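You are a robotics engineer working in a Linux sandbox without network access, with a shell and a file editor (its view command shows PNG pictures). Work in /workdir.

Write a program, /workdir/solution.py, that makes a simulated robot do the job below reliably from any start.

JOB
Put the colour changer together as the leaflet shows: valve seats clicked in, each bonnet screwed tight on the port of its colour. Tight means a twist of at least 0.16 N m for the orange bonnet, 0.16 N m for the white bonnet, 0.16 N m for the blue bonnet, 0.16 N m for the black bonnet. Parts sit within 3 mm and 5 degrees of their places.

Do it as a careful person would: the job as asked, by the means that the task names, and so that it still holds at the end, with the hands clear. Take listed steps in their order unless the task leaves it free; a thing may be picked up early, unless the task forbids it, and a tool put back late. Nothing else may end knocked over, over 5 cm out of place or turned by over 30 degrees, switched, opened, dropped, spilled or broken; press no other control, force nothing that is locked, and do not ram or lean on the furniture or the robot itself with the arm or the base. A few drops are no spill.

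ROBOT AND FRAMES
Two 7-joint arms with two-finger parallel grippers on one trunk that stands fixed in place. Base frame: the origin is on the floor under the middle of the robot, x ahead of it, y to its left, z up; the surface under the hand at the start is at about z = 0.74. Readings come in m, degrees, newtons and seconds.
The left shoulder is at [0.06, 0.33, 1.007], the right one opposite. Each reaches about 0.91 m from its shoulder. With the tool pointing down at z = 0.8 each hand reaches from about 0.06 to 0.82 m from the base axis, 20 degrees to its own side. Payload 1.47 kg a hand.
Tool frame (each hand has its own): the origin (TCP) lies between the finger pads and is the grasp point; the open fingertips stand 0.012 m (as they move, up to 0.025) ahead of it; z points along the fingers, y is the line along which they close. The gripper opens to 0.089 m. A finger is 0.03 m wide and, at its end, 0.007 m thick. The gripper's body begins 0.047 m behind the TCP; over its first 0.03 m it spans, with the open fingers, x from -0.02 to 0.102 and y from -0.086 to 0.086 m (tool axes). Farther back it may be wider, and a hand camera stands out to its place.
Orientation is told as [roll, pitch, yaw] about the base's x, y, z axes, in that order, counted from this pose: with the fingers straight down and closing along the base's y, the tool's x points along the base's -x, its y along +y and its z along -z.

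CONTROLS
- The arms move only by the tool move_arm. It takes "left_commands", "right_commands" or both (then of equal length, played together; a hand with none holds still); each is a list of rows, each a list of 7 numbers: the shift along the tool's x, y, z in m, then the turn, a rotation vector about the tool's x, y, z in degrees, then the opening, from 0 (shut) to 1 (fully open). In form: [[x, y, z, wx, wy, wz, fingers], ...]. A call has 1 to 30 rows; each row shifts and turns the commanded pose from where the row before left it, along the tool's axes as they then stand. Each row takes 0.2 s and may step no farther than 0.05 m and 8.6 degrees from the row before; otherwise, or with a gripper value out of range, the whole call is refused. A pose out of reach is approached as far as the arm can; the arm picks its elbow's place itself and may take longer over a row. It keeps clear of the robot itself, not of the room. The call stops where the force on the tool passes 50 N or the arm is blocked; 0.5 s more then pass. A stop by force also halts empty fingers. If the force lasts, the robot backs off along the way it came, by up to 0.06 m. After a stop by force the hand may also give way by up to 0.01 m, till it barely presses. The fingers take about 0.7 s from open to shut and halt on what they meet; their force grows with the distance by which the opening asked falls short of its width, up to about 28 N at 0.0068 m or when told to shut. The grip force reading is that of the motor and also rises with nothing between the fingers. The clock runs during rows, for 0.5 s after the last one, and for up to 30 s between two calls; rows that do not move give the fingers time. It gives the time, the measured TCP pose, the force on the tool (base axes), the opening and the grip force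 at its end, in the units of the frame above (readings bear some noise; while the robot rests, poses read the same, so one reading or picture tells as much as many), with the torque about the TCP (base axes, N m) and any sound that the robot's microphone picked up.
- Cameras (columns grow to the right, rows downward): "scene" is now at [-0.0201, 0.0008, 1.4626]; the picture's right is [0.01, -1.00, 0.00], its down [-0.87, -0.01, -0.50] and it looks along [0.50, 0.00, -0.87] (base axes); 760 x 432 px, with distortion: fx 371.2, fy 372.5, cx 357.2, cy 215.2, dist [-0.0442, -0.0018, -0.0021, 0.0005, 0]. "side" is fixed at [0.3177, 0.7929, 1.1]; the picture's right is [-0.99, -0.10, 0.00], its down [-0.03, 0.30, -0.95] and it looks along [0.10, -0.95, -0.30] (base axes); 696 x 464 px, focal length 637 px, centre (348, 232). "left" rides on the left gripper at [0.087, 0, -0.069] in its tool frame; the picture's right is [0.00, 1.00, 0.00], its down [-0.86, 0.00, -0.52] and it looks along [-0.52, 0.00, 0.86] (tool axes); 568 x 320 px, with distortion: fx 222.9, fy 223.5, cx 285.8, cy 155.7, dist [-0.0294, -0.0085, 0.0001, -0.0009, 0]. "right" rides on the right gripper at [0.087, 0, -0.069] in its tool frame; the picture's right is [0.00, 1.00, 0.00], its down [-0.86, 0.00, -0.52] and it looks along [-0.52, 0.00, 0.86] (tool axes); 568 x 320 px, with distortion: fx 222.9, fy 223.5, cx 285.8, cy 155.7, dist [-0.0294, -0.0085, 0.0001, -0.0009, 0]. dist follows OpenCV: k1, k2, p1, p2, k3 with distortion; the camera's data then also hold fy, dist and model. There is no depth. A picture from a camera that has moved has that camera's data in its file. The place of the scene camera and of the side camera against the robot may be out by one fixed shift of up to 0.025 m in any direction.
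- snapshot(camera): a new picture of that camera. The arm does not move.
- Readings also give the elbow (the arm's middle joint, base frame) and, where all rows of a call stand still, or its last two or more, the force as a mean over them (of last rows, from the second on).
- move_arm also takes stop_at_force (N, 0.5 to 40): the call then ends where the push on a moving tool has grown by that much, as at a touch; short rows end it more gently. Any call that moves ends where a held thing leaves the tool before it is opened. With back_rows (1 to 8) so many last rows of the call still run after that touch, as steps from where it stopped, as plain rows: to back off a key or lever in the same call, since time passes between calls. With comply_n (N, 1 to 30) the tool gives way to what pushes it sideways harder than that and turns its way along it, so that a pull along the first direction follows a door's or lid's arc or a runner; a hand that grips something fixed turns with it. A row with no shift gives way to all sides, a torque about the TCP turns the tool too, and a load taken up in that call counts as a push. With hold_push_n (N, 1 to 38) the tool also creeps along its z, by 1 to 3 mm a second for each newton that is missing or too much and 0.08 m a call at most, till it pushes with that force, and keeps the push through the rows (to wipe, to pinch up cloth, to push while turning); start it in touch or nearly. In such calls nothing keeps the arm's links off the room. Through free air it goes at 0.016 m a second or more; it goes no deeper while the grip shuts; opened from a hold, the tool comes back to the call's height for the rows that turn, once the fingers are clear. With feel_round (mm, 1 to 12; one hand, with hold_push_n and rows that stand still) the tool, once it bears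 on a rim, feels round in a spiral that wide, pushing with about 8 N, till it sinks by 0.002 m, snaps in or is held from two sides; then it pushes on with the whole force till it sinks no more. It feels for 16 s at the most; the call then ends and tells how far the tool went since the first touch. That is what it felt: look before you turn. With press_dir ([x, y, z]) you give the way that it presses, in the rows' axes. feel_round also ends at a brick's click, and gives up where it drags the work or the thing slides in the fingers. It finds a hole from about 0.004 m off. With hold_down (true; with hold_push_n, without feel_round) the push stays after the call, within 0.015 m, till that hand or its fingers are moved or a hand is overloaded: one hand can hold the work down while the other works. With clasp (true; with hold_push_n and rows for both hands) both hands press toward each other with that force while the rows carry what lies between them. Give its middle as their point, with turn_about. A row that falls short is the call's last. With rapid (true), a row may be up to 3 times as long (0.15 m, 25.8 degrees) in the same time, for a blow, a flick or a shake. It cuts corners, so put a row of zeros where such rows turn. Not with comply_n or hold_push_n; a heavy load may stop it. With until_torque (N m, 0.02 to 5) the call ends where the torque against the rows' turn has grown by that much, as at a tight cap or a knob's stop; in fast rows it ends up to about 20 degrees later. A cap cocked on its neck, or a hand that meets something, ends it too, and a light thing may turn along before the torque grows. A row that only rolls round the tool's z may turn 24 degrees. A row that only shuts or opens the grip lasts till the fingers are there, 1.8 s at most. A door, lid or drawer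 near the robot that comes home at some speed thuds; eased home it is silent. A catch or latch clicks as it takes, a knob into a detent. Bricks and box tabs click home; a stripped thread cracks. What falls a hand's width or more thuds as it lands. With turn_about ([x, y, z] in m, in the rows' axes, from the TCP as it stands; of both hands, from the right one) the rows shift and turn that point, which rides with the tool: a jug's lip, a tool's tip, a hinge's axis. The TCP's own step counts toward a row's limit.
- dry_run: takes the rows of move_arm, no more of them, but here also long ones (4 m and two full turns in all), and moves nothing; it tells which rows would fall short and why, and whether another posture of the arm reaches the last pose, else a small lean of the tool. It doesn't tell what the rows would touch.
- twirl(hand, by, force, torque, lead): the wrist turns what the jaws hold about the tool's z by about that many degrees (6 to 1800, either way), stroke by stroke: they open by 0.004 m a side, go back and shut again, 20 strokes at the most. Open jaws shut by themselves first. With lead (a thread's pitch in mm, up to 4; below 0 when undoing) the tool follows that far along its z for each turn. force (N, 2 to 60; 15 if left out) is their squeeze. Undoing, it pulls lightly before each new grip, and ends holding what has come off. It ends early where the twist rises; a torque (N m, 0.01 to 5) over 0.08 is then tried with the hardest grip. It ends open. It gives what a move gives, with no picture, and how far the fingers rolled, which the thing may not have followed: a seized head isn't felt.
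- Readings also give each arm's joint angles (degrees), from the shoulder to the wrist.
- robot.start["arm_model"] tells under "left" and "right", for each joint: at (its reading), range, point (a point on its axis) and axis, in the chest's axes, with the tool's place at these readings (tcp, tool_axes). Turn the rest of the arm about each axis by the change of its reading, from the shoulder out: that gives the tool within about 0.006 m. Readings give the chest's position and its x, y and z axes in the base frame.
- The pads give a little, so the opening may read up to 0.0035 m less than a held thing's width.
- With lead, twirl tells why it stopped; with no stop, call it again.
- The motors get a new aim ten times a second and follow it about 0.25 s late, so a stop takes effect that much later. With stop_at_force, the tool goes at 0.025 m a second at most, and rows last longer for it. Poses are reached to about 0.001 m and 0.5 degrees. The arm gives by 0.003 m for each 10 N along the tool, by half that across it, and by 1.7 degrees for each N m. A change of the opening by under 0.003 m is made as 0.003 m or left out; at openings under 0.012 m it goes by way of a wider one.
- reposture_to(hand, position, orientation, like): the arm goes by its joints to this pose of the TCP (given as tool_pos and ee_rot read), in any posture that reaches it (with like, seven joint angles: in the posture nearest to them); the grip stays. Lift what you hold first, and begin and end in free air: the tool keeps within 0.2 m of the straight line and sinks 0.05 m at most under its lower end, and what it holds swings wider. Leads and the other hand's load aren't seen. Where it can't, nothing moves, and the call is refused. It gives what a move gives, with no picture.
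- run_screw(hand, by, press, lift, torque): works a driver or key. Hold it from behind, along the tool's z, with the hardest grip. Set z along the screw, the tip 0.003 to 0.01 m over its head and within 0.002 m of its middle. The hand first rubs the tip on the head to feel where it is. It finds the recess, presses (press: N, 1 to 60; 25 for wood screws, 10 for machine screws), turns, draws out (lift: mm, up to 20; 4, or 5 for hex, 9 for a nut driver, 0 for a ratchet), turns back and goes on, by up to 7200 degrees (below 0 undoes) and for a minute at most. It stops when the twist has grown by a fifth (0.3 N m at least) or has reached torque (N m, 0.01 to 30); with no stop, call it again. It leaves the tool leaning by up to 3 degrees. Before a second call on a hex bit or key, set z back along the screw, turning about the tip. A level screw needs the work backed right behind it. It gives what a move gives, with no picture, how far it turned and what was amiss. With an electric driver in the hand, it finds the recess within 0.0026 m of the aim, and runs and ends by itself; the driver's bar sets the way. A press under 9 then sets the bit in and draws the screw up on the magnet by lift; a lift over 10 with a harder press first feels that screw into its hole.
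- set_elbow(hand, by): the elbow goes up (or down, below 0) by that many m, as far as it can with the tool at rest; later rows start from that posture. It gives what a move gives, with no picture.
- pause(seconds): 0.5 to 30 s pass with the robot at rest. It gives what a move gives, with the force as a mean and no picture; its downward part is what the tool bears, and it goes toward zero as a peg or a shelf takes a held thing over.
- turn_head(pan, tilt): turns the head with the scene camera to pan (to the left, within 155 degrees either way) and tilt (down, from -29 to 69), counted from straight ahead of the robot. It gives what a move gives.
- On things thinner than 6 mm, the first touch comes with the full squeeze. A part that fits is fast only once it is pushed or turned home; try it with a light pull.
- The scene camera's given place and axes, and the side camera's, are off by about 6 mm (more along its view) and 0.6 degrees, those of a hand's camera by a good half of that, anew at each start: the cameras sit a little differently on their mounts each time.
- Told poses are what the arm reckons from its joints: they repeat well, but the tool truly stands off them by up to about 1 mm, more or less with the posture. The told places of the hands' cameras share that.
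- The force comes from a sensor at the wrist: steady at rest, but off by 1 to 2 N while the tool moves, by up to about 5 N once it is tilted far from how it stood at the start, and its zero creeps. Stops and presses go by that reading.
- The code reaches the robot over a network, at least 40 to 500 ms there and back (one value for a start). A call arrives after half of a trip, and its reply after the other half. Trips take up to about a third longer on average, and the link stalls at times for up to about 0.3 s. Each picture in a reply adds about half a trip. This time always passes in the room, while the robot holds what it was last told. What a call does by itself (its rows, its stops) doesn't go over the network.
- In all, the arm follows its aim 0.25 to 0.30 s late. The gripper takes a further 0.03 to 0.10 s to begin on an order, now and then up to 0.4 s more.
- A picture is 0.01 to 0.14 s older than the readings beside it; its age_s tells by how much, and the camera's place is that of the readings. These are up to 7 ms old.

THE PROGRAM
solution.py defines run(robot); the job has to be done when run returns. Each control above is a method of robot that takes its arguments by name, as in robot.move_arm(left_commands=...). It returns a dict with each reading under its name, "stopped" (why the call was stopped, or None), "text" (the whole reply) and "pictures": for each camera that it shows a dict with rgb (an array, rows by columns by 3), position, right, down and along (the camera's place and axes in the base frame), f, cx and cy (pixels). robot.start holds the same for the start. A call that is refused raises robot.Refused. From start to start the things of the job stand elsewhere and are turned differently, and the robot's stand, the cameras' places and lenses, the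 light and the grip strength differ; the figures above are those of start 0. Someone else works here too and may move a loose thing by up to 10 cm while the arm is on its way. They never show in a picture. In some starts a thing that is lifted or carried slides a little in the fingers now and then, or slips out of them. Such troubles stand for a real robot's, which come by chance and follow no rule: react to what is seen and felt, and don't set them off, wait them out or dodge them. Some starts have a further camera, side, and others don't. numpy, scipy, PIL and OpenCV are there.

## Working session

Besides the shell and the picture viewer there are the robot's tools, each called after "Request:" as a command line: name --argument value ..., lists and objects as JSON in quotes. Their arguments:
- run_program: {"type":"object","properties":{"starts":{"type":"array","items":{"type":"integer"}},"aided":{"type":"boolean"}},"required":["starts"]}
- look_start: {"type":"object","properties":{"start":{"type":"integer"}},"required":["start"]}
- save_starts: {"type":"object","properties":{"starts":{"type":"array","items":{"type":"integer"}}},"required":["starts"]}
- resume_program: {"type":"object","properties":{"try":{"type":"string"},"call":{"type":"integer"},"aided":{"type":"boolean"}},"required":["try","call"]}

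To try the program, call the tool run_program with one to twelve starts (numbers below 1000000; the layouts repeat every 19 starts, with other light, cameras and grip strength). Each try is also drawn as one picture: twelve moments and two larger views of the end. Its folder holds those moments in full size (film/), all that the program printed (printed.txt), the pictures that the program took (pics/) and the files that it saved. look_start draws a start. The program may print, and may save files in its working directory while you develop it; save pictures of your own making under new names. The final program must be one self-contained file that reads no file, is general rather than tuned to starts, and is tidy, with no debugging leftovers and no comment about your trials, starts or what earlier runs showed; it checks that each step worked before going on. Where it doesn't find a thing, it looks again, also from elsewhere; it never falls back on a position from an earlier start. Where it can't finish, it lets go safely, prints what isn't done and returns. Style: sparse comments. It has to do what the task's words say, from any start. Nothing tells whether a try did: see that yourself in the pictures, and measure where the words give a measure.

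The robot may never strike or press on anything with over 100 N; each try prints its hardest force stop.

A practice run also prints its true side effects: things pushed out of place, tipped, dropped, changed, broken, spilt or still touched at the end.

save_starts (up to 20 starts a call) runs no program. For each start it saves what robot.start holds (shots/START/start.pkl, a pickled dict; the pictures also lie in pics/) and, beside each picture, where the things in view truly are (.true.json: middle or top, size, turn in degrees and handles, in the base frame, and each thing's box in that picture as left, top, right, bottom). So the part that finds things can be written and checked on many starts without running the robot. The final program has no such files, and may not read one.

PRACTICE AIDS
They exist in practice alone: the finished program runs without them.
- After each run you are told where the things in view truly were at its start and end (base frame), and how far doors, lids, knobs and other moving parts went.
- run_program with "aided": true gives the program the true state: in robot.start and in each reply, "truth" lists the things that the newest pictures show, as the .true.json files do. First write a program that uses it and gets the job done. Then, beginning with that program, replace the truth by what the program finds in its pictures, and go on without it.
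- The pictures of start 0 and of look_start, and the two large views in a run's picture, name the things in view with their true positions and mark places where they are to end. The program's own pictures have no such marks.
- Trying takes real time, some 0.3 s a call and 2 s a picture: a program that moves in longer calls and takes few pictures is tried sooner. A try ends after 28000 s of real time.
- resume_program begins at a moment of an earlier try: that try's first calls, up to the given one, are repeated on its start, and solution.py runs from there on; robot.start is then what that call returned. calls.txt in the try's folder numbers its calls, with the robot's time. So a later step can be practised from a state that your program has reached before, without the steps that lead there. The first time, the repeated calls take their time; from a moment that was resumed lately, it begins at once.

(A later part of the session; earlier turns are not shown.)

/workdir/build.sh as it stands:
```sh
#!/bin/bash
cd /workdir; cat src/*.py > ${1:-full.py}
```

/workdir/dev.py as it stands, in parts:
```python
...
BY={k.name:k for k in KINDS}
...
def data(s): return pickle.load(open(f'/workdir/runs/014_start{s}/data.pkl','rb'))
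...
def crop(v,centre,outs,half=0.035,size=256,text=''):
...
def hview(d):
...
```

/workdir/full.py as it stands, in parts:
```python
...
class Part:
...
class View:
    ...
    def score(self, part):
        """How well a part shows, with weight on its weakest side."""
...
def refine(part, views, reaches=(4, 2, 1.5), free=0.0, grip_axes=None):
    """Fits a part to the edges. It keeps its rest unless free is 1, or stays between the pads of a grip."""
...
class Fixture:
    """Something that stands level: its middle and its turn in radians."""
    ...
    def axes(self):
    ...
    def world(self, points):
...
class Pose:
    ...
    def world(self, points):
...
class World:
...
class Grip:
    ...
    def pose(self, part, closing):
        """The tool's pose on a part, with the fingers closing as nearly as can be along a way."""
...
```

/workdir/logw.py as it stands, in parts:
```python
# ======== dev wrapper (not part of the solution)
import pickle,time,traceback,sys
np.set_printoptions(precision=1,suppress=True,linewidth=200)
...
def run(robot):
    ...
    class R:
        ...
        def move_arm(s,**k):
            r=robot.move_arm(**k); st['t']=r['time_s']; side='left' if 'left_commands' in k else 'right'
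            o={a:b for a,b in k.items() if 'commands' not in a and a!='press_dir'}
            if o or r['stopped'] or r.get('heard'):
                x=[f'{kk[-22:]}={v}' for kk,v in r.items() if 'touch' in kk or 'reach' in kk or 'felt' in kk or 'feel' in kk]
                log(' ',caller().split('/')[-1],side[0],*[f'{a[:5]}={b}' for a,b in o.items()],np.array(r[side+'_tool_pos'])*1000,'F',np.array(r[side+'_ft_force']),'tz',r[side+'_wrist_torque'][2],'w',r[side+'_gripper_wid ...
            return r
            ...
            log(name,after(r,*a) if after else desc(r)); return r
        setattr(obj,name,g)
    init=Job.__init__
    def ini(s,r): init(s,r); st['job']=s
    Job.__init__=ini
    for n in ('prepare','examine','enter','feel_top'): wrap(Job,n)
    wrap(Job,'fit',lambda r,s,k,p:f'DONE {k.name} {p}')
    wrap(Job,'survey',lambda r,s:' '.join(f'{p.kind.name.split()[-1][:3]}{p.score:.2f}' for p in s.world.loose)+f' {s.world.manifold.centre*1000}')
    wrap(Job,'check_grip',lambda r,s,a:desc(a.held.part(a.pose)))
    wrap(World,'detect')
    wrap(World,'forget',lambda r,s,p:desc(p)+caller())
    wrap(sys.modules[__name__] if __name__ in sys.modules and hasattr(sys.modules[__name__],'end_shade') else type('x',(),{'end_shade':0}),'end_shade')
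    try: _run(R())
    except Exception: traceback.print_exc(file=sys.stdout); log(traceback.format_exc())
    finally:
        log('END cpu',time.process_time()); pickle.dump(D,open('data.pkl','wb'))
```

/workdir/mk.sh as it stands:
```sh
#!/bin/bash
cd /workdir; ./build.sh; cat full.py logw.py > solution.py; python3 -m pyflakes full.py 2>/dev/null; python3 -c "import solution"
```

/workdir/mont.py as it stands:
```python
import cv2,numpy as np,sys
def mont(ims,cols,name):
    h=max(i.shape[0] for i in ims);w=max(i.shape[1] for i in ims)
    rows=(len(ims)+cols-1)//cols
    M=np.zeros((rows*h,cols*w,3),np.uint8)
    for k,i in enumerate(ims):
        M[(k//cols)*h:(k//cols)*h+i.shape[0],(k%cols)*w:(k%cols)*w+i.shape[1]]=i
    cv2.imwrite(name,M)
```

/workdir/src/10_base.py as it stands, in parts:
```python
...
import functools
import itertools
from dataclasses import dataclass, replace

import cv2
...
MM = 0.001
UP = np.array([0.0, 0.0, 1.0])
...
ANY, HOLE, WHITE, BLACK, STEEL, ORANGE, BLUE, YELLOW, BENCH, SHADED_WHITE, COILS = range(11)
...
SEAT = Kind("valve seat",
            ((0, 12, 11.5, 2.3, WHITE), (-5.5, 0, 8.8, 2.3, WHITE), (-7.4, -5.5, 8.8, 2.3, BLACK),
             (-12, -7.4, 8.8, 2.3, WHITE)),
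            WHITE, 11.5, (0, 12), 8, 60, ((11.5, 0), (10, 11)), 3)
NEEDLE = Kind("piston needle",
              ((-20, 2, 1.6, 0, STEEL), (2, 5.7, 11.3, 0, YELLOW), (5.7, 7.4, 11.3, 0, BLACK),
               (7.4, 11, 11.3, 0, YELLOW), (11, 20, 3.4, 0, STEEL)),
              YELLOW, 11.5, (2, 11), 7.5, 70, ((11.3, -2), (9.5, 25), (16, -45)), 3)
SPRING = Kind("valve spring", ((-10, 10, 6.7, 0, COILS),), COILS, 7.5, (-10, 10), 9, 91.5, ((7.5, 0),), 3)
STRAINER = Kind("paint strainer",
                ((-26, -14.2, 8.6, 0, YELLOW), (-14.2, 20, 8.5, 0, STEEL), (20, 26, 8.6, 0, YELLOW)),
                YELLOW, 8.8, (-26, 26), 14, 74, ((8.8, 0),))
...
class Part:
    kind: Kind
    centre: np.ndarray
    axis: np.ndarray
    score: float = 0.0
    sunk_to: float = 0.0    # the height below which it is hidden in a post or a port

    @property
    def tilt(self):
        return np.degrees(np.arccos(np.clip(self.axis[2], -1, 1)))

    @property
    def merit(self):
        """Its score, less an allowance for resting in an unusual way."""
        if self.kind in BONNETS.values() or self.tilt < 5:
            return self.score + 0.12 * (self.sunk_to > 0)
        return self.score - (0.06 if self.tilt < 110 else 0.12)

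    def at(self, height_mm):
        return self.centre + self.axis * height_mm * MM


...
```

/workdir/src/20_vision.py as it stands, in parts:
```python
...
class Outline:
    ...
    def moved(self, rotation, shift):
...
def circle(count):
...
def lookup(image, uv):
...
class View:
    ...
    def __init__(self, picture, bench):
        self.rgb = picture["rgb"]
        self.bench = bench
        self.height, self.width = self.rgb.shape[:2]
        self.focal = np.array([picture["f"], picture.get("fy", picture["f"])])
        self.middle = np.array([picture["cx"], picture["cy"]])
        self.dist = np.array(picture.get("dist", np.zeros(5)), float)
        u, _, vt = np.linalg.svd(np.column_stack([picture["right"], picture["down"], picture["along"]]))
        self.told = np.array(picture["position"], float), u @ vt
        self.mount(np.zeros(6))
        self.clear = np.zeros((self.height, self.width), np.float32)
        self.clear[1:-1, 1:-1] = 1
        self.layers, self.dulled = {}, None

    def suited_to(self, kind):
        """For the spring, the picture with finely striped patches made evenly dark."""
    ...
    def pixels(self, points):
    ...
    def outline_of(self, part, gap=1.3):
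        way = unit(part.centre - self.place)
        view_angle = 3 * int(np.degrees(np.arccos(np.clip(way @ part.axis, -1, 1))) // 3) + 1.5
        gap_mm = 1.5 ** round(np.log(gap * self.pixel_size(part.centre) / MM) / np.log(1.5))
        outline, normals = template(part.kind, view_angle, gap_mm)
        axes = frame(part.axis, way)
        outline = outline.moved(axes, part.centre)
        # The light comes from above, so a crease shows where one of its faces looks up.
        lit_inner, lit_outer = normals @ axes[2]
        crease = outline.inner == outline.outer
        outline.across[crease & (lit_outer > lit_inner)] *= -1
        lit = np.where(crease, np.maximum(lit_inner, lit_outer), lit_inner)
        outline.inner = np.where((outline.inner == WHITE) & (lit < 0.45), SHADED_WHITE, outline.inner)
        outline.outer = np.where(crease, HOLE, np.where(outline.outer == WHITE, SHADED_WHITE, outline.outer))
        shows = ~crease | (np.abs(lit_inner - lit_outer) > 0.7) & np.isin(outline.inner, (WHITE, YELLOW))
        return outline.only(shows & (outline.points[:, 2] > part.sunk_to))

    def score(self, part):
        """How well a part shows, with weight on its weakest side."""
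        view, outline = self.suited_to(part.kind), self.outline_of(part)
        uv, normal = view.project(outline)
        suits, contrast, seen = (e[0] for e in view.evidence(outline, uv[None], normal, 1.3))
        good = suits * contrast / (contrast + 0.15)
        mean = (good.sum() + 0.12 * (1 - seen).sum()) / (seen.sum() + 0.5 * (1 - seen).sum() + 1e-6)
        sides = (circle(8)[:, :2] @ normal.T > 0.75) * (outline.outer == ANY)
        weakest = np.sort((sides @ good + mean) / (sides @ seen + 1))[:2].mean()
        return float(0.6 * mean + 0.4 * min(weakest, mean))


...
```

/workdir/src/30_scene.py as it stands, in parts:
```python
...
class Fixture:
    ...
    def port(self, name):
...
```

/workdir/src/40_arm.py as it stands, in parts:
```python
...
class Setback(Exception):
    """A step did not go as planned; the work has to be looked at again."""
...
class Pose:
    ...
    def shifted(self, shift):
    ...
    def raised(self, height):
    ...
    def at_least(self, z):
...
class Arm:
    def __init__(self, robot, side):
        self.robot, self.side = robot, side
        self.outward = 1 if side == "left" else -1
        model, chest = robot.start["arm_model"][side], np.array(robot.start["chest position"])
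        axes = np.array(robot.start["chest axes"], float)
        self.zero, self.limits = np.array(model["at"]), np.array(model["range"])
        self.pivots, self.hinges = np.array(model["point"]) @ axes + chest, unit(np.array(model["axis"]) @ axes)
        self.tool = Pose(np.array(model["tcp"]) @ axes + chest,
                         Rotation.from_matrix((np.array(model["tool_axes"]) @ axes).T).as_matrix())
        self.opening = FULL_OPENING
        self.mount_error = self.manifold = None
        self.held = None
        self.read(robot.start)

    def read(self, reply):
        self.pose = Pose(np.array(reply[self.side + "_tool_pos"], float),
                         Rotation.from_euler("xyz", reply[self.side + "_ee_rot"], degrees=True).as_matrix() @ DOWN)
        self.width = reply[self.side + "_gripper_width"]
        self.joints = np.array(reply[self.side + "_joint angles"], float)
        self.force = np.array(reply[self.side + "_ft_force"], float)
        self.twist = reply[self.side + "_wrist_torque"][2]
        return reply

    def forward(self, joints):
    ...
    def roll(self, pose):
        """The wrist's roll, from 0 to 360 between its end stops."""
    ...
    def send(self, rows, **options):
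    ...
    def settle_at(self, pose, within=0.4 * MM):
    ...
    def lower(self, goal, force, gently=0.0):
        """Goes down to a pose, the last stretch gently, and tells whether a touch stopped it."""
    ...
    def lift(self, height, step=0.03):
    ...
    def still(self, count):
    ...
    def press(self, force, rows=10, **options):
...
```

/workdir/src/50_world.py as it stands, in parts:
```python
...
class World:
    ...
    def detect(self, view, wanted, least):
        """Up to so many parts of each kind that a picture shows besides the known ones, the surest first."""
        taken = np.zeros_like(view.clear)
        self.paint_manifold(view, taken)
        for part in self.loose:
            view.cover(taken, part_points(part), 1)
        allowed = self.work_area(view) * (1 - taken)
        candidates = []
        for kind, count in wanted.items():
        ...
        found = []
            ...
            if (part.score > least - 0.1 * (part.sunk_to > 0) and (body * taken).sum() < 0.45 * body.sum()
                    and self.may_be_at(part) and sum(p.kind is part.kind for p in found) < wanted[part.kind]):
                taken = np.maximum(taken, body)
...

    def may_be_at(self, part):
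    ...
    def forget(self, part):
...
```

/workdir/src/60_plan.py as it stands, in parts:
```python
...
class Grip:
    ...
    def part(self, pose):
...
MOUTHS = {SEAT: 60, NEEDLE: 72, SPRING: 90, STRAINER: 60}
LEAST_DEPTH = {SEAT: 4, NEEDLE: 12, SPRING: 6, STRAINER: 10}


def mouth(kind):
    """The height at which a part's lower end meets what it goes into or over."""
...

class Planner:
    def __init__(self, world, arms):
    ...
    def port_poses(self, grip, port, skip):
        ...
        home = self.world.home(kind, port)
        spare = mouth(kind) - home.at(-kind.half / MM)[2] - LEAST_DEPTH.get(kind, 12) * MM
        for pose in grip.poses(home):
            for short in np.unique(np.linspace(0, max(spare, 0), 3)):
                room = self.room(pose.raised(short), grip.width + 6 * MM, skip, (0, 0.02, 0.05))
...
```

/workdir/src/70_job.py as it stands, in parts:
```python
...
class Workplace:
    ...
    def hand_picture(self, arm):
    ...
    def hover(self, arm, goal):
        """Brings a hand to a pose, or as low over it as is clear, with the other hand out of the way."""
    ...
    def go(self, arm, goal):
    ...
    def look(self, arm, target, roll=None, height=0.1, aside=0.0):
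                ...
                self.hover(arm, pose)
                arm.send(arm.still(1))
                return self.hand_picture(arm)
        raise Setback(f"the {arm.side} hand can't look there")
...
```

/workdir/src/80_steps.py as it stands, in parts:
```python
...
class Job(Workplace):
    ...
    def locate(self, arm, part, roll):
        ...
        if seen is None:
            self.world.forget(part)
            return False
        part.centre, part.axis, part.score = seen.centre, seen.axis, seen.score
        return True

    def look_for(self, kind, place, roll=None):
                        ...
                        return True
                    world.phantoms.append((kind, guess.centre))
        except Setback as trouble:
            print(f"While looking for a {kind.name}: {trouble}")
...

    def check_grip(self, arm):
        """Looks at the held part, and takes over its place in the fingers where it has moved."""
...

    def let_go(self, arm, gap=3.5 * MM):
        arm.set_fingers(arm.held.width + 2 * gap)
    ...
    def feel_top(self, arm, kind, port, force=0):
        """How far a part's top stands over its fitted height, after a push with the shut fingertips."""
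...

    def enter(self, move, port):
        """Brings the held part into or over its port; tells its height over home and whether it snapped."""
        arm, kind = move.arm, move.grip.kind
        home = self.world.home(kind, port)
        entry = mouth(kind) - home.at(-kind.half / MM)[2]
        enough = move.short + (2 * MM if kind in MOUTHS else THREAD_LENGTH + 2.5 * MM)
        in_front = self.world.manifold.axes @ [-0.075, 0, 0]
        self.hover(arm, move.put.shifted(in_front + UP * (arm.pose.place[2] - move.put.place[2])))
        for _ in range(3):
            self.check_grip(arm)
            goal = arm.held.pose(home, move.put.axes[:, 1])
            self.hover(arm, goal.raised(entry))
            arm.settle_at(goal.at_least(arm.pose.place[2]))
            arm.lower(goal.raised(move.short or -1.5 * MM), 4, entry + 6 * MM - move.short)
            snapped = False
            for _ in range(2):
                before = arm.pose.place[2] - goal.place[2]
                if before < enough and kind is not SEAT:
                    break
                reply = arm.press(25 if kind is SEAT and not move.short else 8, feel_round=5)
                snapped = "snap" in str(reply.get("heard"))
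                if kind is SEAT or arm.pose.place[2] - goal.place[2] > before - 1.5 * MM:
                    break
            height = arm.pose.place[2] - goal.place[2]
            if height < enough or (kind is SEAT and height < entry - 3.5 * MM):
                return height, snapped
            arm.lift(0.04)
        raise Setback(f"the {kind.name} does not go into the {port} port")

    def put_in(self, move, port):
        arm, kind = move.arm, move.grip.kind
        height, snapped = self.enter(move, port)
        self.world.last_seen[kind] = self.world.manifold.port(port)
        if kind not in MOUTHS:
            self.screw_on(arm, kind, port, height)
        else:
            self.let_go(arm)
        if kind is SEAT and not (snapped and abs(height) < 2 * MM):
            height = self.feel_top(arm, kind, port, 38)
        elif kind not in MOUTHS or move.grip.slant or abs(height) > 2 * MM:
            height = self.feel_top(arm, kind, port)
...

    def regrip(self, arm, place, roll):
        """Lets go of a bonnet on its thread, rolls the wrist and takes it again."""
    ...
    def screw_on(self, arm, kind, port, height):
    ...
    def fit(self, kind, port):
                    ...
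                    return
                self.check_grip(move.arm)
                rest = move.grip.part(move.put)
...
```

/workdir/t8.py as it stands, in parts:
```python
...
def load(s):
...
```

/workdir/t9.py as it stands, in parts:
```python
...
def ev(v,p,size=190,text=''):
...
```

Request:
run_program --starts '[0]' --aided true

```text
start 0: the program ran to its end; ended at 1374 s after 869 calls; force stops 0; side effects: none; picture: runs/018_start0/film.png
truly, at the start (base frame, m): piston needle middle [0.337, -0.147, 0.772], turned 93.0 degrees; valve spring middle [0.289, -0.15, 0.76], turned 93.0 degrees; piston needle middle [0.34, -0.197, 0.772], turned 93.0 degrees; valve spring middle [0.292, -0.2, 0.76], turned 93.0 degrees; piston needle middle [0.343, -0.247, 0.772], turned 93.0 degrees; valve spring middle [0.295, -0.25, 0.76], turned 93.0 degrees; paint strainer middle [0.397, 0.131, 0.766], turned -70.0 degrees; valve seat middle [0.404, 0.202, 0.752], turned -167.0 degrees; valve seat middle [0.242, 0.059, 0.752], turned 172.0 degrees; valve seat middle [0.409, -0.185, 0.752], turned 56.0 degrees; orange bonnet middle [0.324, 0.075, 0.757], turned -6.0 degrees; white bonnet middle [0.295, -0.062, 0.757], turned 157.0 degrees; blue bonnet middle [0.45, 0.259, 0.757], turned -91.0 degrees; black bonnet middle [0.385, -0.022, 0.757], turned 29.0 degrees; needle stand middle [0.316, -0.198, 0.757], turned -87.0 degrees; leaflet middle [0.711, 0.017, 0.873], turned -103.0 degrees
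truly, at the end (base frame, m): piston needle middle [0.485, 0.079, 0.799], turned 103.0 degrees; valve spring middle [0.289, -0.15, 0.76], turned 93.0 degrees; piston needle middle [0.488, 0.053, 0.81], turned 123.0 degrees; valve spring middle [0.292, -0.2, 0.76], turned 93.0 degrees; piston needle middle [0.487, -0.008, 0.81], turned 119.0 degrees; valve spring middle [0.295, -0.25, 0.76], turned 93.0 degrees; paint strainer middle [0.397, 0.131, 0.766], turned -70.0 degrees; valve seat middle [0.488, 0.053, 0.8], turned -173.0 degrees; valve seat middle [0.488, -0.071, 0.8], turned 143.0 degrees; valve seat middle [0.487, -0.009, 0.8], turned 70.0 degrees; orange bonnet middle [0.324, 0.075, 0.757], turned -6.0 degrees; white bonnet middle [0.295, -0.062, 0.757], turned 157.0 degrees; blue bonnet middle [0.45, 0.259, 0.757], turned -91.0 degrees; black bonnet middle [0.385, -0.022, 0.757], turned 29.0 degrees; primed cover middle [0.533, 0.51, 0.755], turned -88.0 degrees; sample box right front ear middle [0.523, -0.557, 0.741], turned to -0.0 degrees (shut 90.0, open 0.0)
truly, parts that move: sample box right front ear turns from 90 (shut) to 0 (open) degrees: -0 at the start, -0 to -0 on the way, -0 at the end
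Setback with the piston needle for the orange port: the piston needle stands -5 mm off its height on the orange port
While looking for a piston needle: the left hand can't look there
Setback with the piston needle for the blue port: no way to take the piston needle
Setback with the piston needle for the blue port: no way to take the piston needle
While looking for a piston needle: the left hand can't look there
While looking for a piston needle: the left hand can't look there
While looking for a piston needle: the right hand can't look there
Stopped: a piston needle is nowhere to be seen. Not done: piston needle (blue port), valve spring (orange port), valve spring (white port), valve spring (blue port), paint strainer (black port), orange bonnet (orange port), white bonnet (white port), blue bonnet (blue port), black bonnet (black port).
```

```bash
cd /workdir; grep -v PIC runs/018_start0/log.txt | cut -c1-260 | head -75
```

```text
10 detect <orange bonnet [315.4  70.4 757.5] t90 s0.80 err [-8.6 -4.6  0.5] tilt 90/90> <black bonnet [375.8 -25.6 757.5] t90 s0.72 err [-9.2 -3.6  0.5] tilt 90/90> <valve spring [ 282.  -253.3  760. ] t0 s0.70 err [-13.   -3.3  -0. ] tilt 0/0> <valve spring [
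10 survey bon0.80 bon0.72 spr0.70 spr0.63 bon0.62 bon0.58 sea0.60 spr0.49 sea0.56 nee0.39 nee0.35 str0.43 sea0.48 nee0.28 [478.1 -45.5 788. ]
18 REPOSTURE right
57 prepare <move right sl0 L0 op34 port1 short0 c0.6 roll 303>303 put[487.1  53.6 829. ] <valve seat [402.7 202.5 752.1] t0 s0.54 err [-1.3  0.5  0.1] tilt 0/0>>
65   pick r stop_=5 [403.  201.9 780.9] F [0.2 0.2 0.3] tz 0.0 w 0.0338  
66 forget <valve seat [402.7 202.5 752.1] t0 s0.54 err [-1.3  0.5  0.1] tilt 0/0>pick
70 check_grip <valve seat [411.3  52.8 822.7] t0 s0.00 err [-0.7  0.8 -0.3] tilt 0/0>
79   enter r stop_=4 [487.3  54.  830.1] F [0.2 0.  0.7] tz 0.02 w 0.022 stopped in row 16 (right hand): the force on the tool changed by as much as was asked; the commanded pose now  
86   enter r hold_=25 feel_=5 [487.4  53.3 829.7] F [ 0.  -0.3  1.6] tz 0.01 w 0.0212 stopped in row 10 (right hand): it sank and bears again, or is held from two sides; the commanded pose is now    since the first touch=[-0.0003, -0.0009, -0.0004]
86 enter 0.0007 False
95   feel_top r stop_=3 [488.   54.4 838.1] F [ 0.4 -0.2  0.6] tz 0.01 w 0.0 stopped in row 12 (right hand): the force on the tool changed by as much as was asked; the commanded pose now  
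99   feel_top r hold_=38 [488.   54.7 836.7] F [-13.8 -13.3  37.7] tz 0.03 w 0.0  snap
100 feel_top 0.0004
100 fit DONE valve seat orange
105 prepare <move right sl0 L0 op34 port1 short0 c0.8 roll 307>308 put[487.4  -8.4 829. ] <valve seat [ 408.7 -184.8  752.1] t0 s0.47 err [-0.3  0.2  0.1] tilt 0/0>>
113   pick r stop_=5 [ 409.7 -184.1  780.2] F [0.5 0.  0.1] tz 0.01 w 0.0335  
116 forget <valve seat [ 408.7 -184.8  752.1] t0 s0.47 err [-0.3  0.2  0.1] tilt 0/0>pick
120 check_grip <valve seat [412.7  -8.6 807. ] t0 s0.00 err [-0.3  0.4  0. ] tilt 0/0>
129   enter r stop_=4 [487.8  -8.1 830.2] F [0.1 0.  0.7] tz 0.01 w 0.0227 stopped in row 16 (right hand): the force on the tool changed by as much as was asked; the commanded pose now  
136   enter r hold_=25 feel_=5 [486.5  -9.  828.4] F [0.5 0.1 0.4] tz 0.02 w 0.0227 stopped in row 10 (right hand): it sank and bears again, or is held from two sides; the commanded pose is now  snap  since the first touch=[-0.0014, -0.0008, -0.0016]
136 enter -0.0006 True
139 fit DONE valve seat white
143 prepare <move right sl0 L0 op34 port1 short0 c0.6 roll 310>314 put[487.7 -70.4 829. ] <valve seat [240.9  59.2 752. ] t0 s0.51 err [-1.1  0.2 -0. ] tilt 0/0>>
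145 REPOSTURE right
154   pick r stop_=5 [241.2  60.  781. ] F [ 0.5 -0.2  0.2] tz 0.01 w 0.0338  
156 forget <valve seat [240.9  59.2 752. ] t0 s0.51 err [-1.1  0.2 -0. ] tilt 0/0>pick
160 check_grip <valve seat [413.4 -70.4 807.2] t0 s0.00 err [-0.6  0.6  0.2] tilt 0/0>
166   enter r stop_=4 [487.6 -70.4 830.5] F [0.6 0.  0.4] tz 0.0 w 0.0212 stopped in row 16 (right hand): the force on the tool changed by as much as was asked; the commanded pose now  
174   enter r hold_=25 feel_=5 [487.  -71.1 829. ] F [ 0.4 -0.7  0.6] tz -0.01 w 0.0212 stopped in row 10 (right hand): it sank and bears again, or is held from two sides; the commanded pose is now  snap  since the first touch=[-0.0012, -0.0007, -0.0015]
174 enter -0.0000 True
177 fit DONE valve seat blue
182 prepare <move right sl0 L0 op34 port1 short0 c1.7 roll 252>258 put[487.1  53.6 838.5] <piston needle [ 337.4 -147.1  772. ] t0 s0.54 err [ 0.4 -0.1 -0. ] tilt 0/0>>
187   pick r stop_=5 [ 337.5 -146.9  800.3] F [ 0.5 -0.2  0.4] tz 0.01 w 0.0338  
188 forget <piston needle [ 337.4 -147.1  772. ] t0 s0.54 err [ 0.4 -0.1 -0. ] tilt 0/0>pick
193 check_grip <piston needle [412.9  51.7 814. ] t11 s0.00 err [ 0.9 -1.3 -0. ] tilt 11/0>
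201   enter r stop_=4 [489.4  50.1 859.8] F [ 0.5 -0.1  0.3] tz 0.0 w 0.0223 stopped in row 10 (right hand): the force on the tool changed by as much as was asked; the commanded pose now  
210   enter r hold_=8 feel_=5 [481.5  55.3 841.4] F [-0.4  0.7  1. ] tz 0.02 w 0.0223 stopped in row 10 (right hand): it sank and bears again, or is held from two sides; the commanded pose is now    since the first touch=[-0.0083, 0.005, -0.0183]
223   enter r hold_=8 feel_=5 [476.2  67.  835.3] F [1.8 1.1 0.4] tz 0.02 w 0.0223 stopped in row 10 (right hand): it sank and bears again, or is held from two sides; the commanded pose is now    since the first touch=[-0.0059, 0.0111, -0.0062]
223 enter -0.0027 False
235   feel_top r stop_=3 [486.6  53.8 848.9] F [0.5 0.  0. ] tz 0.01 w 0.0  
236 feel_top -0.0054
244 detect 
253 detect 
260 detect <piston needle [489.7 289.5 749.5] t65 s0.43 err [  4.7 210.5 -49.5] tilt 65/92>
260 survey bon0.80 bon0.72 spr0.70 spr0.63 bon0.62 bon0.58 spr0.49 nee0.39 nee0.35 str0.43 nee0.43 [487.6 -39.4 788.1]
290 REPOSTURE left
307 examine None
307 forget <piston needle [489.7 289.5 749.5] t65 s0.43 err [  4.7 210.5 -49.5] tilt 65/92>prepare/locate
311 detect <piston needle [466.8 288.7 749.5] t65 s0.20 err [-18.2 209.7 -49.5] tilt 65/92>
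322 examine None
322 forget <piston needle [466.8 288.7 749.5] t65 s0.20 err [-18.2 209.7 -49.5] tilt 65/92>prepare/find/look_for/locate
326 detect 
330 detect <piston needle [489.2 288.7 749.5] t65 s0.43 err [  4.2 209.7 -49.5] tilt 65/92>
330 survey bon0.80 bon0.72 spr0.70 spr0.63 bon0.62 bon0.58 spr0.49 nee0.39 nee0.35 str0.43 nee0.43 [487.6 -40.1 787.9]
346 examine None
346 forget <piston needle [489.2 288.7 749.5] t65 s0.43 err [  4.2 209.7 -49.5] tilt 65/92>prepare/locate
350 detect 
358 detect <piston needle [245.9 311.9 756. ] t135 s0.28 err [-239.1  232.9  -43. ] tilt 135/92>
358 EXC examine Setback("the left hand can't look there")
362 detect 
362 survey bon0.80 bon0.72 spr0.70 spr0.63 bon0.62 bon0.58 spr0.49 nee0.39 nee0.35 str0.43 nee0.28 [487.6 -40.1 787.9]
372 prepare <move left sl0 L0 op34 port1 short0 c1.1 roll 317>318 put[488.1  52.9 838.5] <piston needle [ 339.4 -197.8  771.8] t0 s0.53 err [-0.6 -0.8 -0.2] tilt 0/0>>
380   pick l stop_=5 [ 339.6 -197.6  801. ] F [-0.3  0.4  0. ] tz -0.01 w 0.0338  
382 forget <piston needle [ 339.4 -197.8  771.8] t0 s0.53 err [-0.6 -0.8 -0.2] tilt 0/0>pick
386 check_grip <piston needle [413.8  53.3 814.6] t0 s0.00 err [-0.2 -0.7  0.6] tilt 0/0>
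396   enter l stop_=4 [488.6  52.6 839.4] F [-0.5  0.5  0.4] tz -0.01 w 0.0227 stopped in row 22 (left hand): the force on the tool changed by as much as was asked; the commanded pose now l 
396 enter 0.0009 False
399 fit DONE piston needle orange
404 prepare <move left sl0 L0 op34 port1 short0 c1.2 roll 304>308 put[487.8  -9.1 838.5] <piston needle [ 342.5 -247.5  771.8] t0 s0.56 err [-0.5 -0.5 -0.2] tilt 0/0>>
409   pick l stop_=5 [ 342.7 -247.6  801.1] F [-0.3  0.5  0.1] tz -0.01 w 0.0338  
411 forget <piston needle [ 342.5 -247.5  771.8] t0 s0.56 err [-0.5 -0.5 -0.2] tilt 0/0>pick
415 check_grip <piston needle [412.8  -9.4 815.3] t0 s0.00 err [-0.2 -1.4  0.3] tilt 0/0>
427   enter l stop_=4 [487.6  -9.4 841. ] F [-0.3  0.2  0.5] tz -0.01 w 0.0223 stopped in row 21 (left hand): the force on the tool changed by as much as was asked; the commanded pose now l 
434   enter l hold_=8 feel_=5 [485.9  -9.1 841. ] F [ 0.2  0.4 -0.5] tz -0.02 w 0.0223 stopped in row 10 (left hand): it sank and bears again, or is held from two sides; the commanded pose is now t pop  since the first touch=[-0.0019, 0.0006, 0.0]
435   enter l [486.5  -9.1 880.7] F [-0.2  0.6 -0.7] tz -0.01 w 0.0223  snap
```

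```bash
cd /workdir; sed -i "s/str(r\['stopped'\] or '')\[:110\]/re.sub(r'stopped in row|\\\\([a-z]* hand\\\\)|; the commanded.*|the force on the tool changed by as much as was asked|and bears again, or is held from two sides','',str(r['stopped'] or ''))[:110]/; s/^import pickle,time,traceback,sys/import pickle,time,traceback,sys,re/" logw.py; grep -v PIC runs/018_start0/log.txt | sed 's/stopped in row.*now//' | cut -c1-200 | sed -n 76,100p; cat >> dev.py <<'EOF'
def rdata(r):
    D=pickle.load(open(glob.glob(f'/workdir/runs/{r}*/data.pkl')[0],'rb'))
    return D
def dview(d):
    d=dict(d); d['pic']=dict(d['pic'],rgb=cv2.imdecode(d['pic']['rgb'],1)); return hview(d)
def dworld(d):
    w=pickle.loads(d['world']); W=World(); f=lambda x: x and Fixture(*x)
    W.manifold,W.leaflet,W.stand,W.bench_edge=f(w['manifold']),f(w['leaflet']),f(w['stand']),w['edge']
    W.loose=[Part(BY[n],c,a,0,s) for n,c,a,s in w['loose']]; W.fitted={k:[BY[n] for n in v] for k,v in w['fitted'].items()}; return W
EOF
cat > t10.py <<'EOF'
from t9 import *
ims=[]
for r in sys.argv[1:]:
  for i,d in enumerate(rdata(r)):
    if d['tag'].endswith('check_grip'):
        v=dview(d); n,c,a=d['held']; pose=Pose(d['p'],d['R']); e=Part(BY[n],pose.world(c),pose.axes@a); e.score=v.score(e)
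        q=refine(e,[v],(6,3,2,1.5),grip_axes=pose.axes); t=min([t for t in d['truth'] if t['name']==n],key=lambda t:np.linalg.norm(t['centre']-e.centre),default=None)
        if t: print(r,i,n,'exp',((e.centre-t['centre'])@pose.axes*1000).round(1),round(e.tilt),round(e.score,2),'fit',((q.centre-t['centre'])@pose.axes*1000).round(1),round(q.tilt),round(q.score,2),'true tilt',t['tilt'])
        ims+=[ev(v,e,190),ev(v,q,190)]
mont(ims[:48],8,'v/a.png')
EOF
python3 t10.py 018
```

```text
435 check_grip <piston needle [486.5  -8.  850.6] t3 s0.00 err [-0.5 -0.   0.6] tilt 3/1>
440   enter l stop_=4 [488.5  -8.8 861.2] F [-0.3  0.6 -0.4] tz -0.01 w 0.0223  l 
444   enter l hold_=8 feel_=5 [487.   -8.3 840.5] F [-0.4  0.2  0.3] tz -0.01 w 0.0223  t   since the first touch=[-0.0016, 0.0007, -0.0204]
444 enter 0.0004 False
446 fit DONE piston needle white
462 DRY right hand would fall short: row 2, 3, 4, 5, 6, 7, 8, 9, 10, 11, 12, 13, 14, 15, 16, 17, 18, 19, 20, 21, 22, 23, 24, 25 (row 2: the arm would meet the other arm; short by 0.001 m and 3.0 degre
464 REPOSTURE right
471 examine None
471 forget <piston needle [245.9 311.9 756. ] t135 s0.28 err [-239.1  232.9  -43. ] tilt 135/92>prepare/locate
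474 detect 
482 detect <piston needle [604.6  11.4 749.6] t65 s0.36 err [117.6  19.4 -60.4] tilt 65/0> <piston needle [496.4 293.3 751.3] t92 s0.32 err [ 11.4 214.3 -47.7] tilt 92/92>
504 examine None
504 forget <piston needle [496.4 293.3 751.3] t92 s0.32 err [ 11.4 214.3 -47.7] tilt 92/92>prepare/find/look_for/locate
508 detect <piston needle [428.  289.7 749.5] t65 s0.32 err [-57.  210.7 -49.5] tilt 65/92>
508 survey bon0.80 bon0.72 spr0.70 spr0.63 bon0.62 bon0.58 spr0.49 str0.43 nee0.32 [487.6 -40.1 787.9]
523 examine None
523 forget <piston needle [428.  289.7 749.5] t65 s0.32 err [-57.  210.7 -49.5] tilt 65/92>prepare/locate
531 detect 
539 detect 
543 detect <piston needle [430.9 302.1 751.3] t92 s0.35 err [-54.1 223.1 -47.7] tilt 92/92>
543 survey bon0.80 bon0.72 spr0.70 spr0.63 bon0.62 bon0.58 spr0.49 str0.43 nee0.35 [487.6 -40.1 787.9]
558 examine None
558 forget <piston needle [430.9 302.1 751.3] t92 s0.35 err [-54.1 223.1 -47.7] tilt 92/92>prepare/locate
562 detect 
570 detect 
018 8 valve seat exp [0.9 0.6 0.3] 0 0.14 fit [0.  0.4 0.4] 0 0.15 true tilt 0
018 10 valve seat exp [0.4 0.4 0. ] 0 0.16 fit [ 0.1  0.4 -0.5] 0 0.14 true tilt 0
018 12 valve seat exp [ 0.7  0.4 -0.2] 0 0.16 fit [ 0.6  0.4 -0.5] 0 0.16 true tilt 0
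018 14 piston needle exp [-0.2  0.1  0.2] 0 0.28 fit [-1.6  0.1  0. ] 11 0.31 true tilt 0
018 37 piston needle exp [-0.7 -0.4 -0.6] 0 0.28 fit [-0.6 -0.7 -0.1] 2 0.32 true tilt 0
018 39 piston needle exp [-1.4 -0.2 -0.3] 0 0.21 fit [-0.4 -0.6  0.3] 2 0.3 true tilt 0
018 40 piston needle exp [-1.4 -0.1 -2.2] 1 0.23 fit [-0.  -0.5 -0.6] 3 0.32 true tilt 1
```

View /workdir/v/a.png

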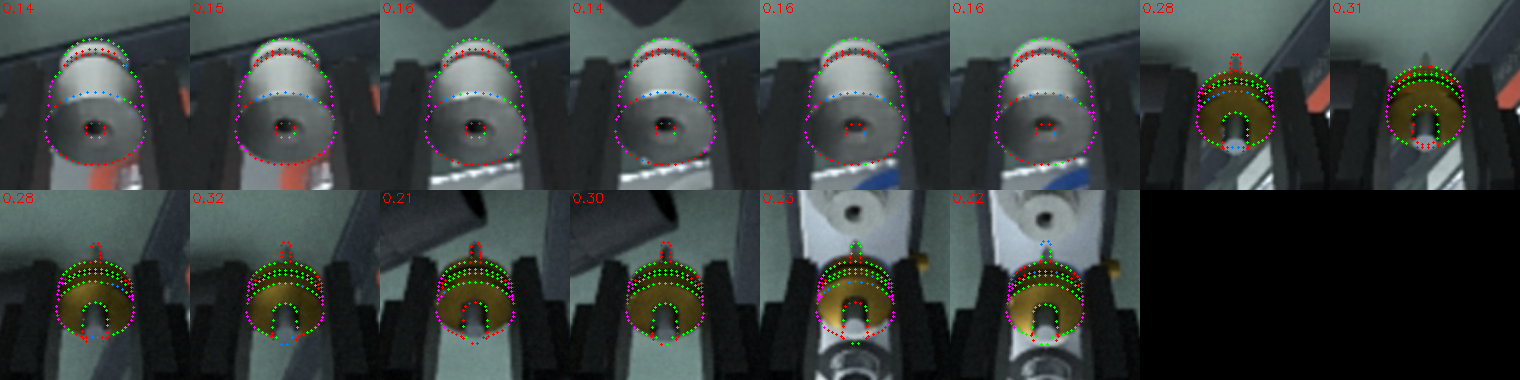

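```bash
cd /workdir; cat > ed.py <<'EOF'
B,V,SC,A,W,P,J,S=['/workdir/src/'+x for x in ('10_base.py','20_vision.py','30_scene.py','40_arm.py','50_world.py','60_plan.py','70_job.py','80_steps.py')]
def sub(p,a,b,n=1):
    s=open(p).read(); assert a in s,(p,a); open(p,'w').write(s.replace(a,b) if n==0 else s.replace(a,b,n))
def between(p,a,b,new):
    s=open(p).read(); i=s.index(a); j=s.index(b,i) if b else len(s); open(p,'w').write(s[:i]+new+s[j:])
EOF
python3 - <<'EOF'
from ed import *
# colour-blind outlines for held parts
sub(B,"    sunk_to: float = 0.0 ","    sunk_to: float = 0.0 ")
sub(V,"        self.layers, self.dulled = {}, None\n","        self.layers, self.dulled = {}, None\n        self.shadowed = False   # under the gripper, colours and shading tell nothing\n")
sub(V,"        outline = outline.moved(axes, part.centre)\n","""        outline = outline.moved(axes, part.centre)
        if self.shadowed:
            outline.inner = outline.outer = np.full(len(outline.points), HOLE if False else ANY)
            return outline
""".replace("HOLE if False else ANY","ANY"))
sub(V,'''    def score(self, part):''','''    def on_stripe(self, part):
        """Whether a part's colour runs on to both sides of it, as on a painted line or a dark edge."""
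        rings = np.array([circle(32) * max(part.kind.half, 0.014) * r + part.centre for r in (1.5, 2.1, 2.7)])
        gate = lookup(self.suited_to(part.kind).gate(part.kind.colour, 1.3), self.pixels(rings))
        ways = np.max([np.roll(gate, shift, 1) for shift in (-1, 0, 1)], 0).min(0)
        return part.kind.colour != WHITE and np.minimum(ways, np.roll(ways, 16)).max() > 0.4

    def score(self, part):''')
sub(W,"                    and self.may_be_at(part) and sum(","                    and self.may_be_at(part) and not view.on_stripe(part)\n                    and sum(")
# sounds
sub(A,"        self.twist = reply[self.side + \"_wrist_torque\"][2]\n","""        self.twist = reply[self.side + "_wrist_torque"][2]
        self.clicks += re.findall("snap|pop", str(reply.get("heard")))
""")
sub(A,"        self.held = None\n        self.read","        self.held = None\n        self.clicks = []\n        self.read")
sub(B,"import itertools\n","import itertools\nimport re\n")
sub(P,"LEAST_DEPTH = {SEAT: 4, NEEDLE: 12, SPRING: 6, STRAINER: 10}","LEAST_DEPTH = {SEAT: 5, NEEDLE: 12, SPRING: 6, STRAINER: 8}")
between(P,"def mouth(kind)","class Planner",'''def entry_height(kind):
    """How far over its home a part's lower end meets what it goes into or over."""
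    return (MOUTHS.get(kind, 60) - kind.home) * MM + kind.half


def release_height(kind):
    """How far over its home a part is deep enough in to be let go."""
    return entry_height(kind) - LEAST_DEPTH.get(kind, 5) * MM


''')
sub(P,"        spare = mouth(kind) - home.at(-kind.half / MM)[2] - LEAST_DEPTH.get(kind, 12) * MM\n","")
sub(P,"np.unique(np.linspace(0, max(spare, 0), 3))","np.linspace(0, release_height(kind), 3 if kind in MOUTHS else 1)")
between(S,"    def check_grip(","    def let_go",'''    def check_grip(self, arm, gain):
        """Looks at the held part, and takes over its place in the fingers where that fits better by gain."""
        grip, pose, view = arm.held, arm.pose, self.hand_picture(arm)
        view.shadowed = grip.kind is not SPRING
        expected = grip.part(pose)
        seen = refine(expected, [view], (5, 3, 2, 1.5), grip_axes=pose.axes)
        if seen.score > gain * view.score(expected):
            arm.held = replace(grip, centre=(seen.centre - pose.place) @ pose.axes, axis=seen.axis @ pose.axes)

''')
between(S,"    def enter(","    def regrip(",'''    def enter(self, move, port):
        """Brings the held part into or over its port, and tells its height over home."""
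        arm, kind = move.arm, move.grip.kind
        home, entry, inside = self.world.home(kind, port), entry_height(kind), release_height(kind) + 1.5 * MM
        in_front = self.world.manifold.axes @ [-0.075, 0, 0]
        self.hover(arm, move.put.shifted(in_front + UP * (arm.pose.place[2] - move.put.place[2])))
        for attempt in range(3):
            self.check_grip(arm, 1.05 if attempt or move.grip.slant else 9)
            goal = arm.held.pose(home, move.put.axes[:, 1])
            self.hover(arm, goal.raised(entry))
            arm.settle_at(goal.at_least(arm.pose.place[2]))
            arm.lower(goal.raised(move.short or -1.5 * MM), 4, entry + 6 * MM - move.short)
            for _ in range(2):
                before = arm.pose.place - goal.place
                if before[2] < inside or np.linalg.norm(before[:2]) > 5 * MM:
                    break
                arm.press(8, feel_round=5)
                if arm.pose.place[2] - goal.place[2] > before[2] - 1.5 * MM:
                    break
            off = arm.pose.place - goal.place
            if -4 * MM < off[2] < inside and np.linalg.norm(off[:2]) < 6.5 * MM:
                return off[2]
            arm.lift(entry + 0.025)
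        raise Setback(f"the {kind.name} does not go into the {port} port")

    def click_seat(self, arm, port, top):
        """Presses on the port's top part till its seat is heard to click."""
        for force in (36, 38, 38):
            height = self.feel_top(arm, top, port, force)
            if arm.clicks[-1:] == ["snap"] or height < -3 * MM:
                break
        return height

    def put_in(self, move, port):
        arm, kind = move.arm, move.grip.kind
        arm.clicks = []
        height = self.enter(move, port)
        if kind not in MOUTHS:
            self.screw_on(arm, kind, port, height)
        else:
            self.let_go(arm)
        if kind is SEAT or arm.clicks[-1:] == ["pop"]:
            height = self.click_seat(arm, port, kind)
        elif kind not in MOUTHS or move.grip.slant or abs(height) > 2 * MM:
            height = self.feel_top(arm, kind, port)
        if abs(height) > 2.2 * MM:
            self.world.last_seen[kind] = self.world.manifold.port(port)
            raise Setback(f"the {kind.name} stands {height / MM:.0f} mm off its height on the {port} port")
        self.world.fitted[port].append(kind)

''')
sub(S,"self.check_grip(move.arm)","self.check_grip(move.arm, 9)")
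sub(S,'''            self.world.forget(part)
            return False
''','''            self.world.forget(part)
            self.world.phantoms.append((part.kind, part.centre))
            return False
''')
sub(S,"                    world.phantoms.append((kind, guess.centre))\n","")
sub(J,"                arm.send(arm.still(1))\n","")
sub('/workdir/logw.py',"lambda r,s,a:desc","lambda r,s,a,g:desc")
sub('/workdir/t10.py',"v=dview(d);","v=dview(d); v.shadowed='spring' not in d['held'][0];")
sub('/workdir/t10.py',"(6,3,2,1.5)","(5,3,2,1.5)")
EOF
python3 t10.py 018; ./mk.sh
```

```text
018 8 valve seat exp [0.9 0.6 0.3] 0 0.29 fit [-0.3  0.5  0.8] 2 0.33 true tilt 0
018 10 valve seat exp [0.4 0.4 0. ] 0 0.3 fit [ 0.1  0.5 -0.6] 1 0.31 true tilt 0
018 12 valve seat exp [ 0.7  0.4 -0.2] 0 0.3 fit [ 0.6  0.3 -0.3] 1 0.3 true tilt 0
018 14 piston needle exp [-0.2  0.1  0.2] 0 0.34 fit [ 0.   0.  -0.5] 0 0.36 true tilt 0
018 37 piston needle exp [-0.7 -0.4 -0.6] 0 0.35 fit [-0.6 -0.3 -0.3] 1 0.35 true tilt 0
018 39 piston needle exp [-1.4 -0.2 -0.3] 0 0.34 fit [-0.3 -0.5  0.2] 1 0.37 true tilt 0
018 40 piston needle exp [-1.4 -0.1 -2.2] 1 0.32 fit [ 0.1 -0.3 -0.7] 1 0.37 true tilt 1
```

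Request:
run_program --starts '[0,2,5]' --aided true

```text
start 0: the program ran to its end; ended at 1092 s after 624 calls; force stops 0; side effects: none; picture: runs/019_start0/film.png
truly, at the start (base frame, m): piston needle middle [0.337, -0.147, 0.772], turned 93.0 degrees; valve spring middle [0.289, -0.15, 0.76], turned 93.0 degrees; piston needle middle [0.34, -0.197, 0.772], turned 93.0 degrees; valve spring middle [0.292, -0.2, 0.76], turned 93.0 degrees; piston needle middle [0.343, -0.247, 0.772], turned 93.0 degrees; valve spring middle [0.295, -0.25, 0.76], turned 93.0 degrees; paint strainer middle [0.397, 0.131, 0.766], turned -70.0 degrees; valve seat middle [0.404, 0.202, 0.752], turned -167.0 degrees; valve seat middle [0.242, 0.059, 0.752], turned 172.0 degrees; valve seat middle [0.409, -0.185, 0.752], turned 56.0 degrees; orange bonnet middle [0.324, 0.075, 0.757], turned -6.0 degrees; white bonnet middle [0.295, -0.062, 0.757], turned 157.0 degrees; blue bonnet middle [0.45, 0.259, 0.757], turned -91.0 degrees; black bonnet middle [0.385, -0.022, 0.757], turned 29.0 degrees; needle stand middle [0.316, -0.198, 0.757], turned -87.0 degrees; leaflet middle [0.711, 0.017, 0.873], turned -103.0 degrees
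truly, at the end (base frame, m): piston needle middle [0.488, 0.053, 0.81], turned 109.0 degrees; valve spring middle [0.488, 0.054, 0.832], turned 94.0 degrees; piston needle middle [0.488, -0.009, 0.81], turned 108.0 degrees; valve spring middle [0.488, -0.009, 0.832], turned 123.0 degrees; piston needle middle [0.488, -0.071, 0.81], turned 118.0 degrees; valve spring middle [0.487, -0.072, 0.832], turned 123.0 degrees; paint strainer middle [0.488, -0.133, 0.814], turned -85.0 degrees; valve seat middle [0.488, 0.053, 0.8], turned 178.0 degrees; valve seat middle [0.488, -0.071, 0.8], turned 142.0 degrees; valve seat middle [0.488, -0.009, 0.8], turned 71.0 degrees; orange bonnet middle [0.488, 0.053, 0.818], turned 73.0 degrees; white bonnet middle [0.488, -0.009, 0.818], turned -100.0 degrees; blue bonnet middle [0.488, -0.071, 0.818], turned -141.0 degrees; black bonnet middle [0.488, -0.133, 0.818], turned 97.0 degrees; primed cover middle [0.533, 0.51, 0.755], turned -88.0 degrees; sample box right front ear middle [0.523, -0.557, 0.741], turned to -0.0 degrees (shut 90.0, open 0.0)
truly, parts that move: sample box right front ear turns from 90 (shut) to 0 (open) degrees: -0 at the start, -0 to -0 on the way, -0 at the end
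Setback with the piston needle for the blue port: the piston needle slipped out of the right hand
The colour changer is put together.

start 2: the program ran to its end; ended at 1100 s after 736 calls; force stops 0; side effects: none; picture: runs/019_start2/film.png
truly, at the start (base frame, m): piston needle middle [0.397, -0.04, 0.772], turned 90.0 degrees; valve spring middle [0.349, -0.04, 0.76], turned 90.0 degrees; piston needle middle [0.397, -0.09, 0.772], turned 90.0 degrees; valve spring middle [0.349, -0.09, 0.76], turned 90.0 degrees; piston needle middle [0.397, -0.14, 0.772], turned 90.0 degrees; valve spring middle [0.349, -0.14, 0.76], turned 90.0 degrees; paint strainer middle [0.449, -0.054, 0.766], turned 43.0 degrees; valve seat middle [0.317, 0.054, 0.752], turned 117.0 degrees; valve seat middle [0.468, 0.146, 0.752], turned 80.0 degrees; valve seat middle [0.319, 0.262, 0.752], turned 75.0 degrees; orange bonnet middle [0.313, 0.125, 0.757], turned -100.0 degrees; white bonnet middle [0.455, 0.242, 0.757], turned 143.0 degrees; blue bonnet middle [0.423, 0.064, 0.757], turned -152.0 degrees; black bonnet middle [0.404, 0.164, 0.757], turned 110.0 degrees; needle stand middle [0.373, -0.09, 0.757], turned -90.0 degrees; leaflet middle [0.729, 0.026, 0.873], turned -93.0 degrees
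truly, at the end (base frame, m): piston needle middle [0.538, 0.154, 0.81], turned 90.0 degrees; valve spring middle [0.539, 0.153, 0.832], turned 90.0 degrees; piston needle middle [0.538, 0.092, 0.81], turned 91.0 degrees; valve spring middle [0.539, 0.091, 0.832], turned 90.0 degrees; piston needle middle [0.538, 0.029, 0.81], turned 105.0 degrees; valve spring middle [0.539, 0.029, 0.832], turned 90.0 degrees; paint strainer middle [0.538, -0.033, 0.814], turned 43.0 degrees; valve seat middle [0.538, 0.091, 0.8], turned 132.0 degrees; valve seat middle [0.538, 0.153, 0.8], turned 80.0 degrees; valve seat middle [0.538, 0.029, 0.8], turned 42.0 degrees; orange bonnet middle [0.538, 0.153, 0.818], turned -82.0 degrees; white bonnet middle [0.538, 0.091, 0.818], turned -111.0 degrees; blue bonnet middle [0.538, 0.029, 0.818], turned 87.0 degrees; black bonnet middle [0.538, -0.033, 0.818], turned 86.0 degrees; primed cover middle [0.583, 0.5, 0.755], turned -93.0 degrees; sample box right side middle [0.573, -0.553, 0.741], turned to 0.0 degrees (shut 90.0, open 0.0)
truly, parts that move: sample box right side turns from 90 (shut) to 0 (open) degrees: 0 at the start, 0 to 0 on the way, 0 at the end
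Setback with the white bonnet for the white port: the fingers shut to 0 mm instead of on the white bonnet
Setback with the blue bonnet for the blue port: the left arm can't get there
The colour changer is put together.

start 5: the program ran to its end; ended at 1002 s after 650 calls; force stops 0; side effects: none; picture: runs/019_start5/film.png
truly, at the start (base frame, m): piston needle middle [0.506, -0.111, 0.772], turned 86.0 degrees; valve spring middle [0.458, -0.107, 0.76], turned 86.0 degrees; piston needle middle [0.502, -0.161, 0.772], turned 86.0 degrees; valve spring middle [0.454, -0.157, 0.76], turned 86.0 degrees; piston needle middle [0.498, -0.211, 0.772], turned 86.0 degrees; valve spring middle [0.45, -0.207, 0.76], turned 86.0 degrees; paint strainer middle [0.378, 0.312, 0.766], turned -41.0 degrees; valve seat middle [0.333, -0.08, 0.752], turned 91.0 degrees; valve seat middle [0.345, 0.03, 0.752], turned -103.0 degrees; valve seat middle [0.367, -0.155, 0.752], turned -62.0 degrees; orange bonnet middle [0.518, 0.258, 0.757], turned 42.0 degrees; white bonnet middle [0.379, 0.119, 0.757], turned 59.0 degrees; blue bonnet middle [0.5, -0.049, 0.758], turned -123.0 degrees; black bonnet middle [0.438, -0.009, 0.757], turned 49.0 degrees; needle stand middle [0.478, -0.159, 0.757], turned -94.0 degrees; red sample middle [0.637, -0.35, 0.755], turned -87.0 degrees
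truly, at the end (base frame, m): piston needle middle [0.588, 0.103, 0.81], turned 101.0 degrees; valve spring middle [0.587, 0.102, 0.832], turned 116.0 degrees; piston needle middle [0.588, 0.041, 0.81], turned 101.0 degrees; valve spring middle [0.587, 0.041, 0.832], turned 100.0 degrees; piston needle middle [0.588, -0.02, 0.81], turned 101.0 degrees; valve spring middle [0.587, -0.021, 0.832], turned 101.0 degrees; paint strainer middle [0.588, -0.083, 0.814], turned -71.0 degrees; valve seat middle [0.588, 0.041, 0.8], turned 124.0 degrees; valve seat middle [0.588, 0.103, 0.8], turned -70.0 degrees; valve seat middle [0.588, -0.021, 0.8], turned -31.0 degrees; orange bonnet middle [0.588, 0.103, 0.818], turned 66.0 degrees; white bonnet middle [0.588, 0.041, 0.818], turned 69.0 degrees; blue bonnet middle [0.588, -0.021, 0.818], turned 151.0 degrees; black bonnet middle [0.588, -0.083, 0.818], turned 83.0 degrees; primed cover middle [0.633, 0.56, 0.755], turned -88.0 degrees; sample box right front ear middle [0.623, -0.506, 0.741], turned to -0.0 degrees (shut 90.0, open 0.0)
truly, parts that move: sample box right front ear turns from 90 (shut) to 0 (open) degrees: -0 at the start, -0 to -0 on the way, -0 at the end
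Setback with the valve seat for the orange port: the fingers shut to 0 mm instead of on the valve seat
The colour changer is put together.
```

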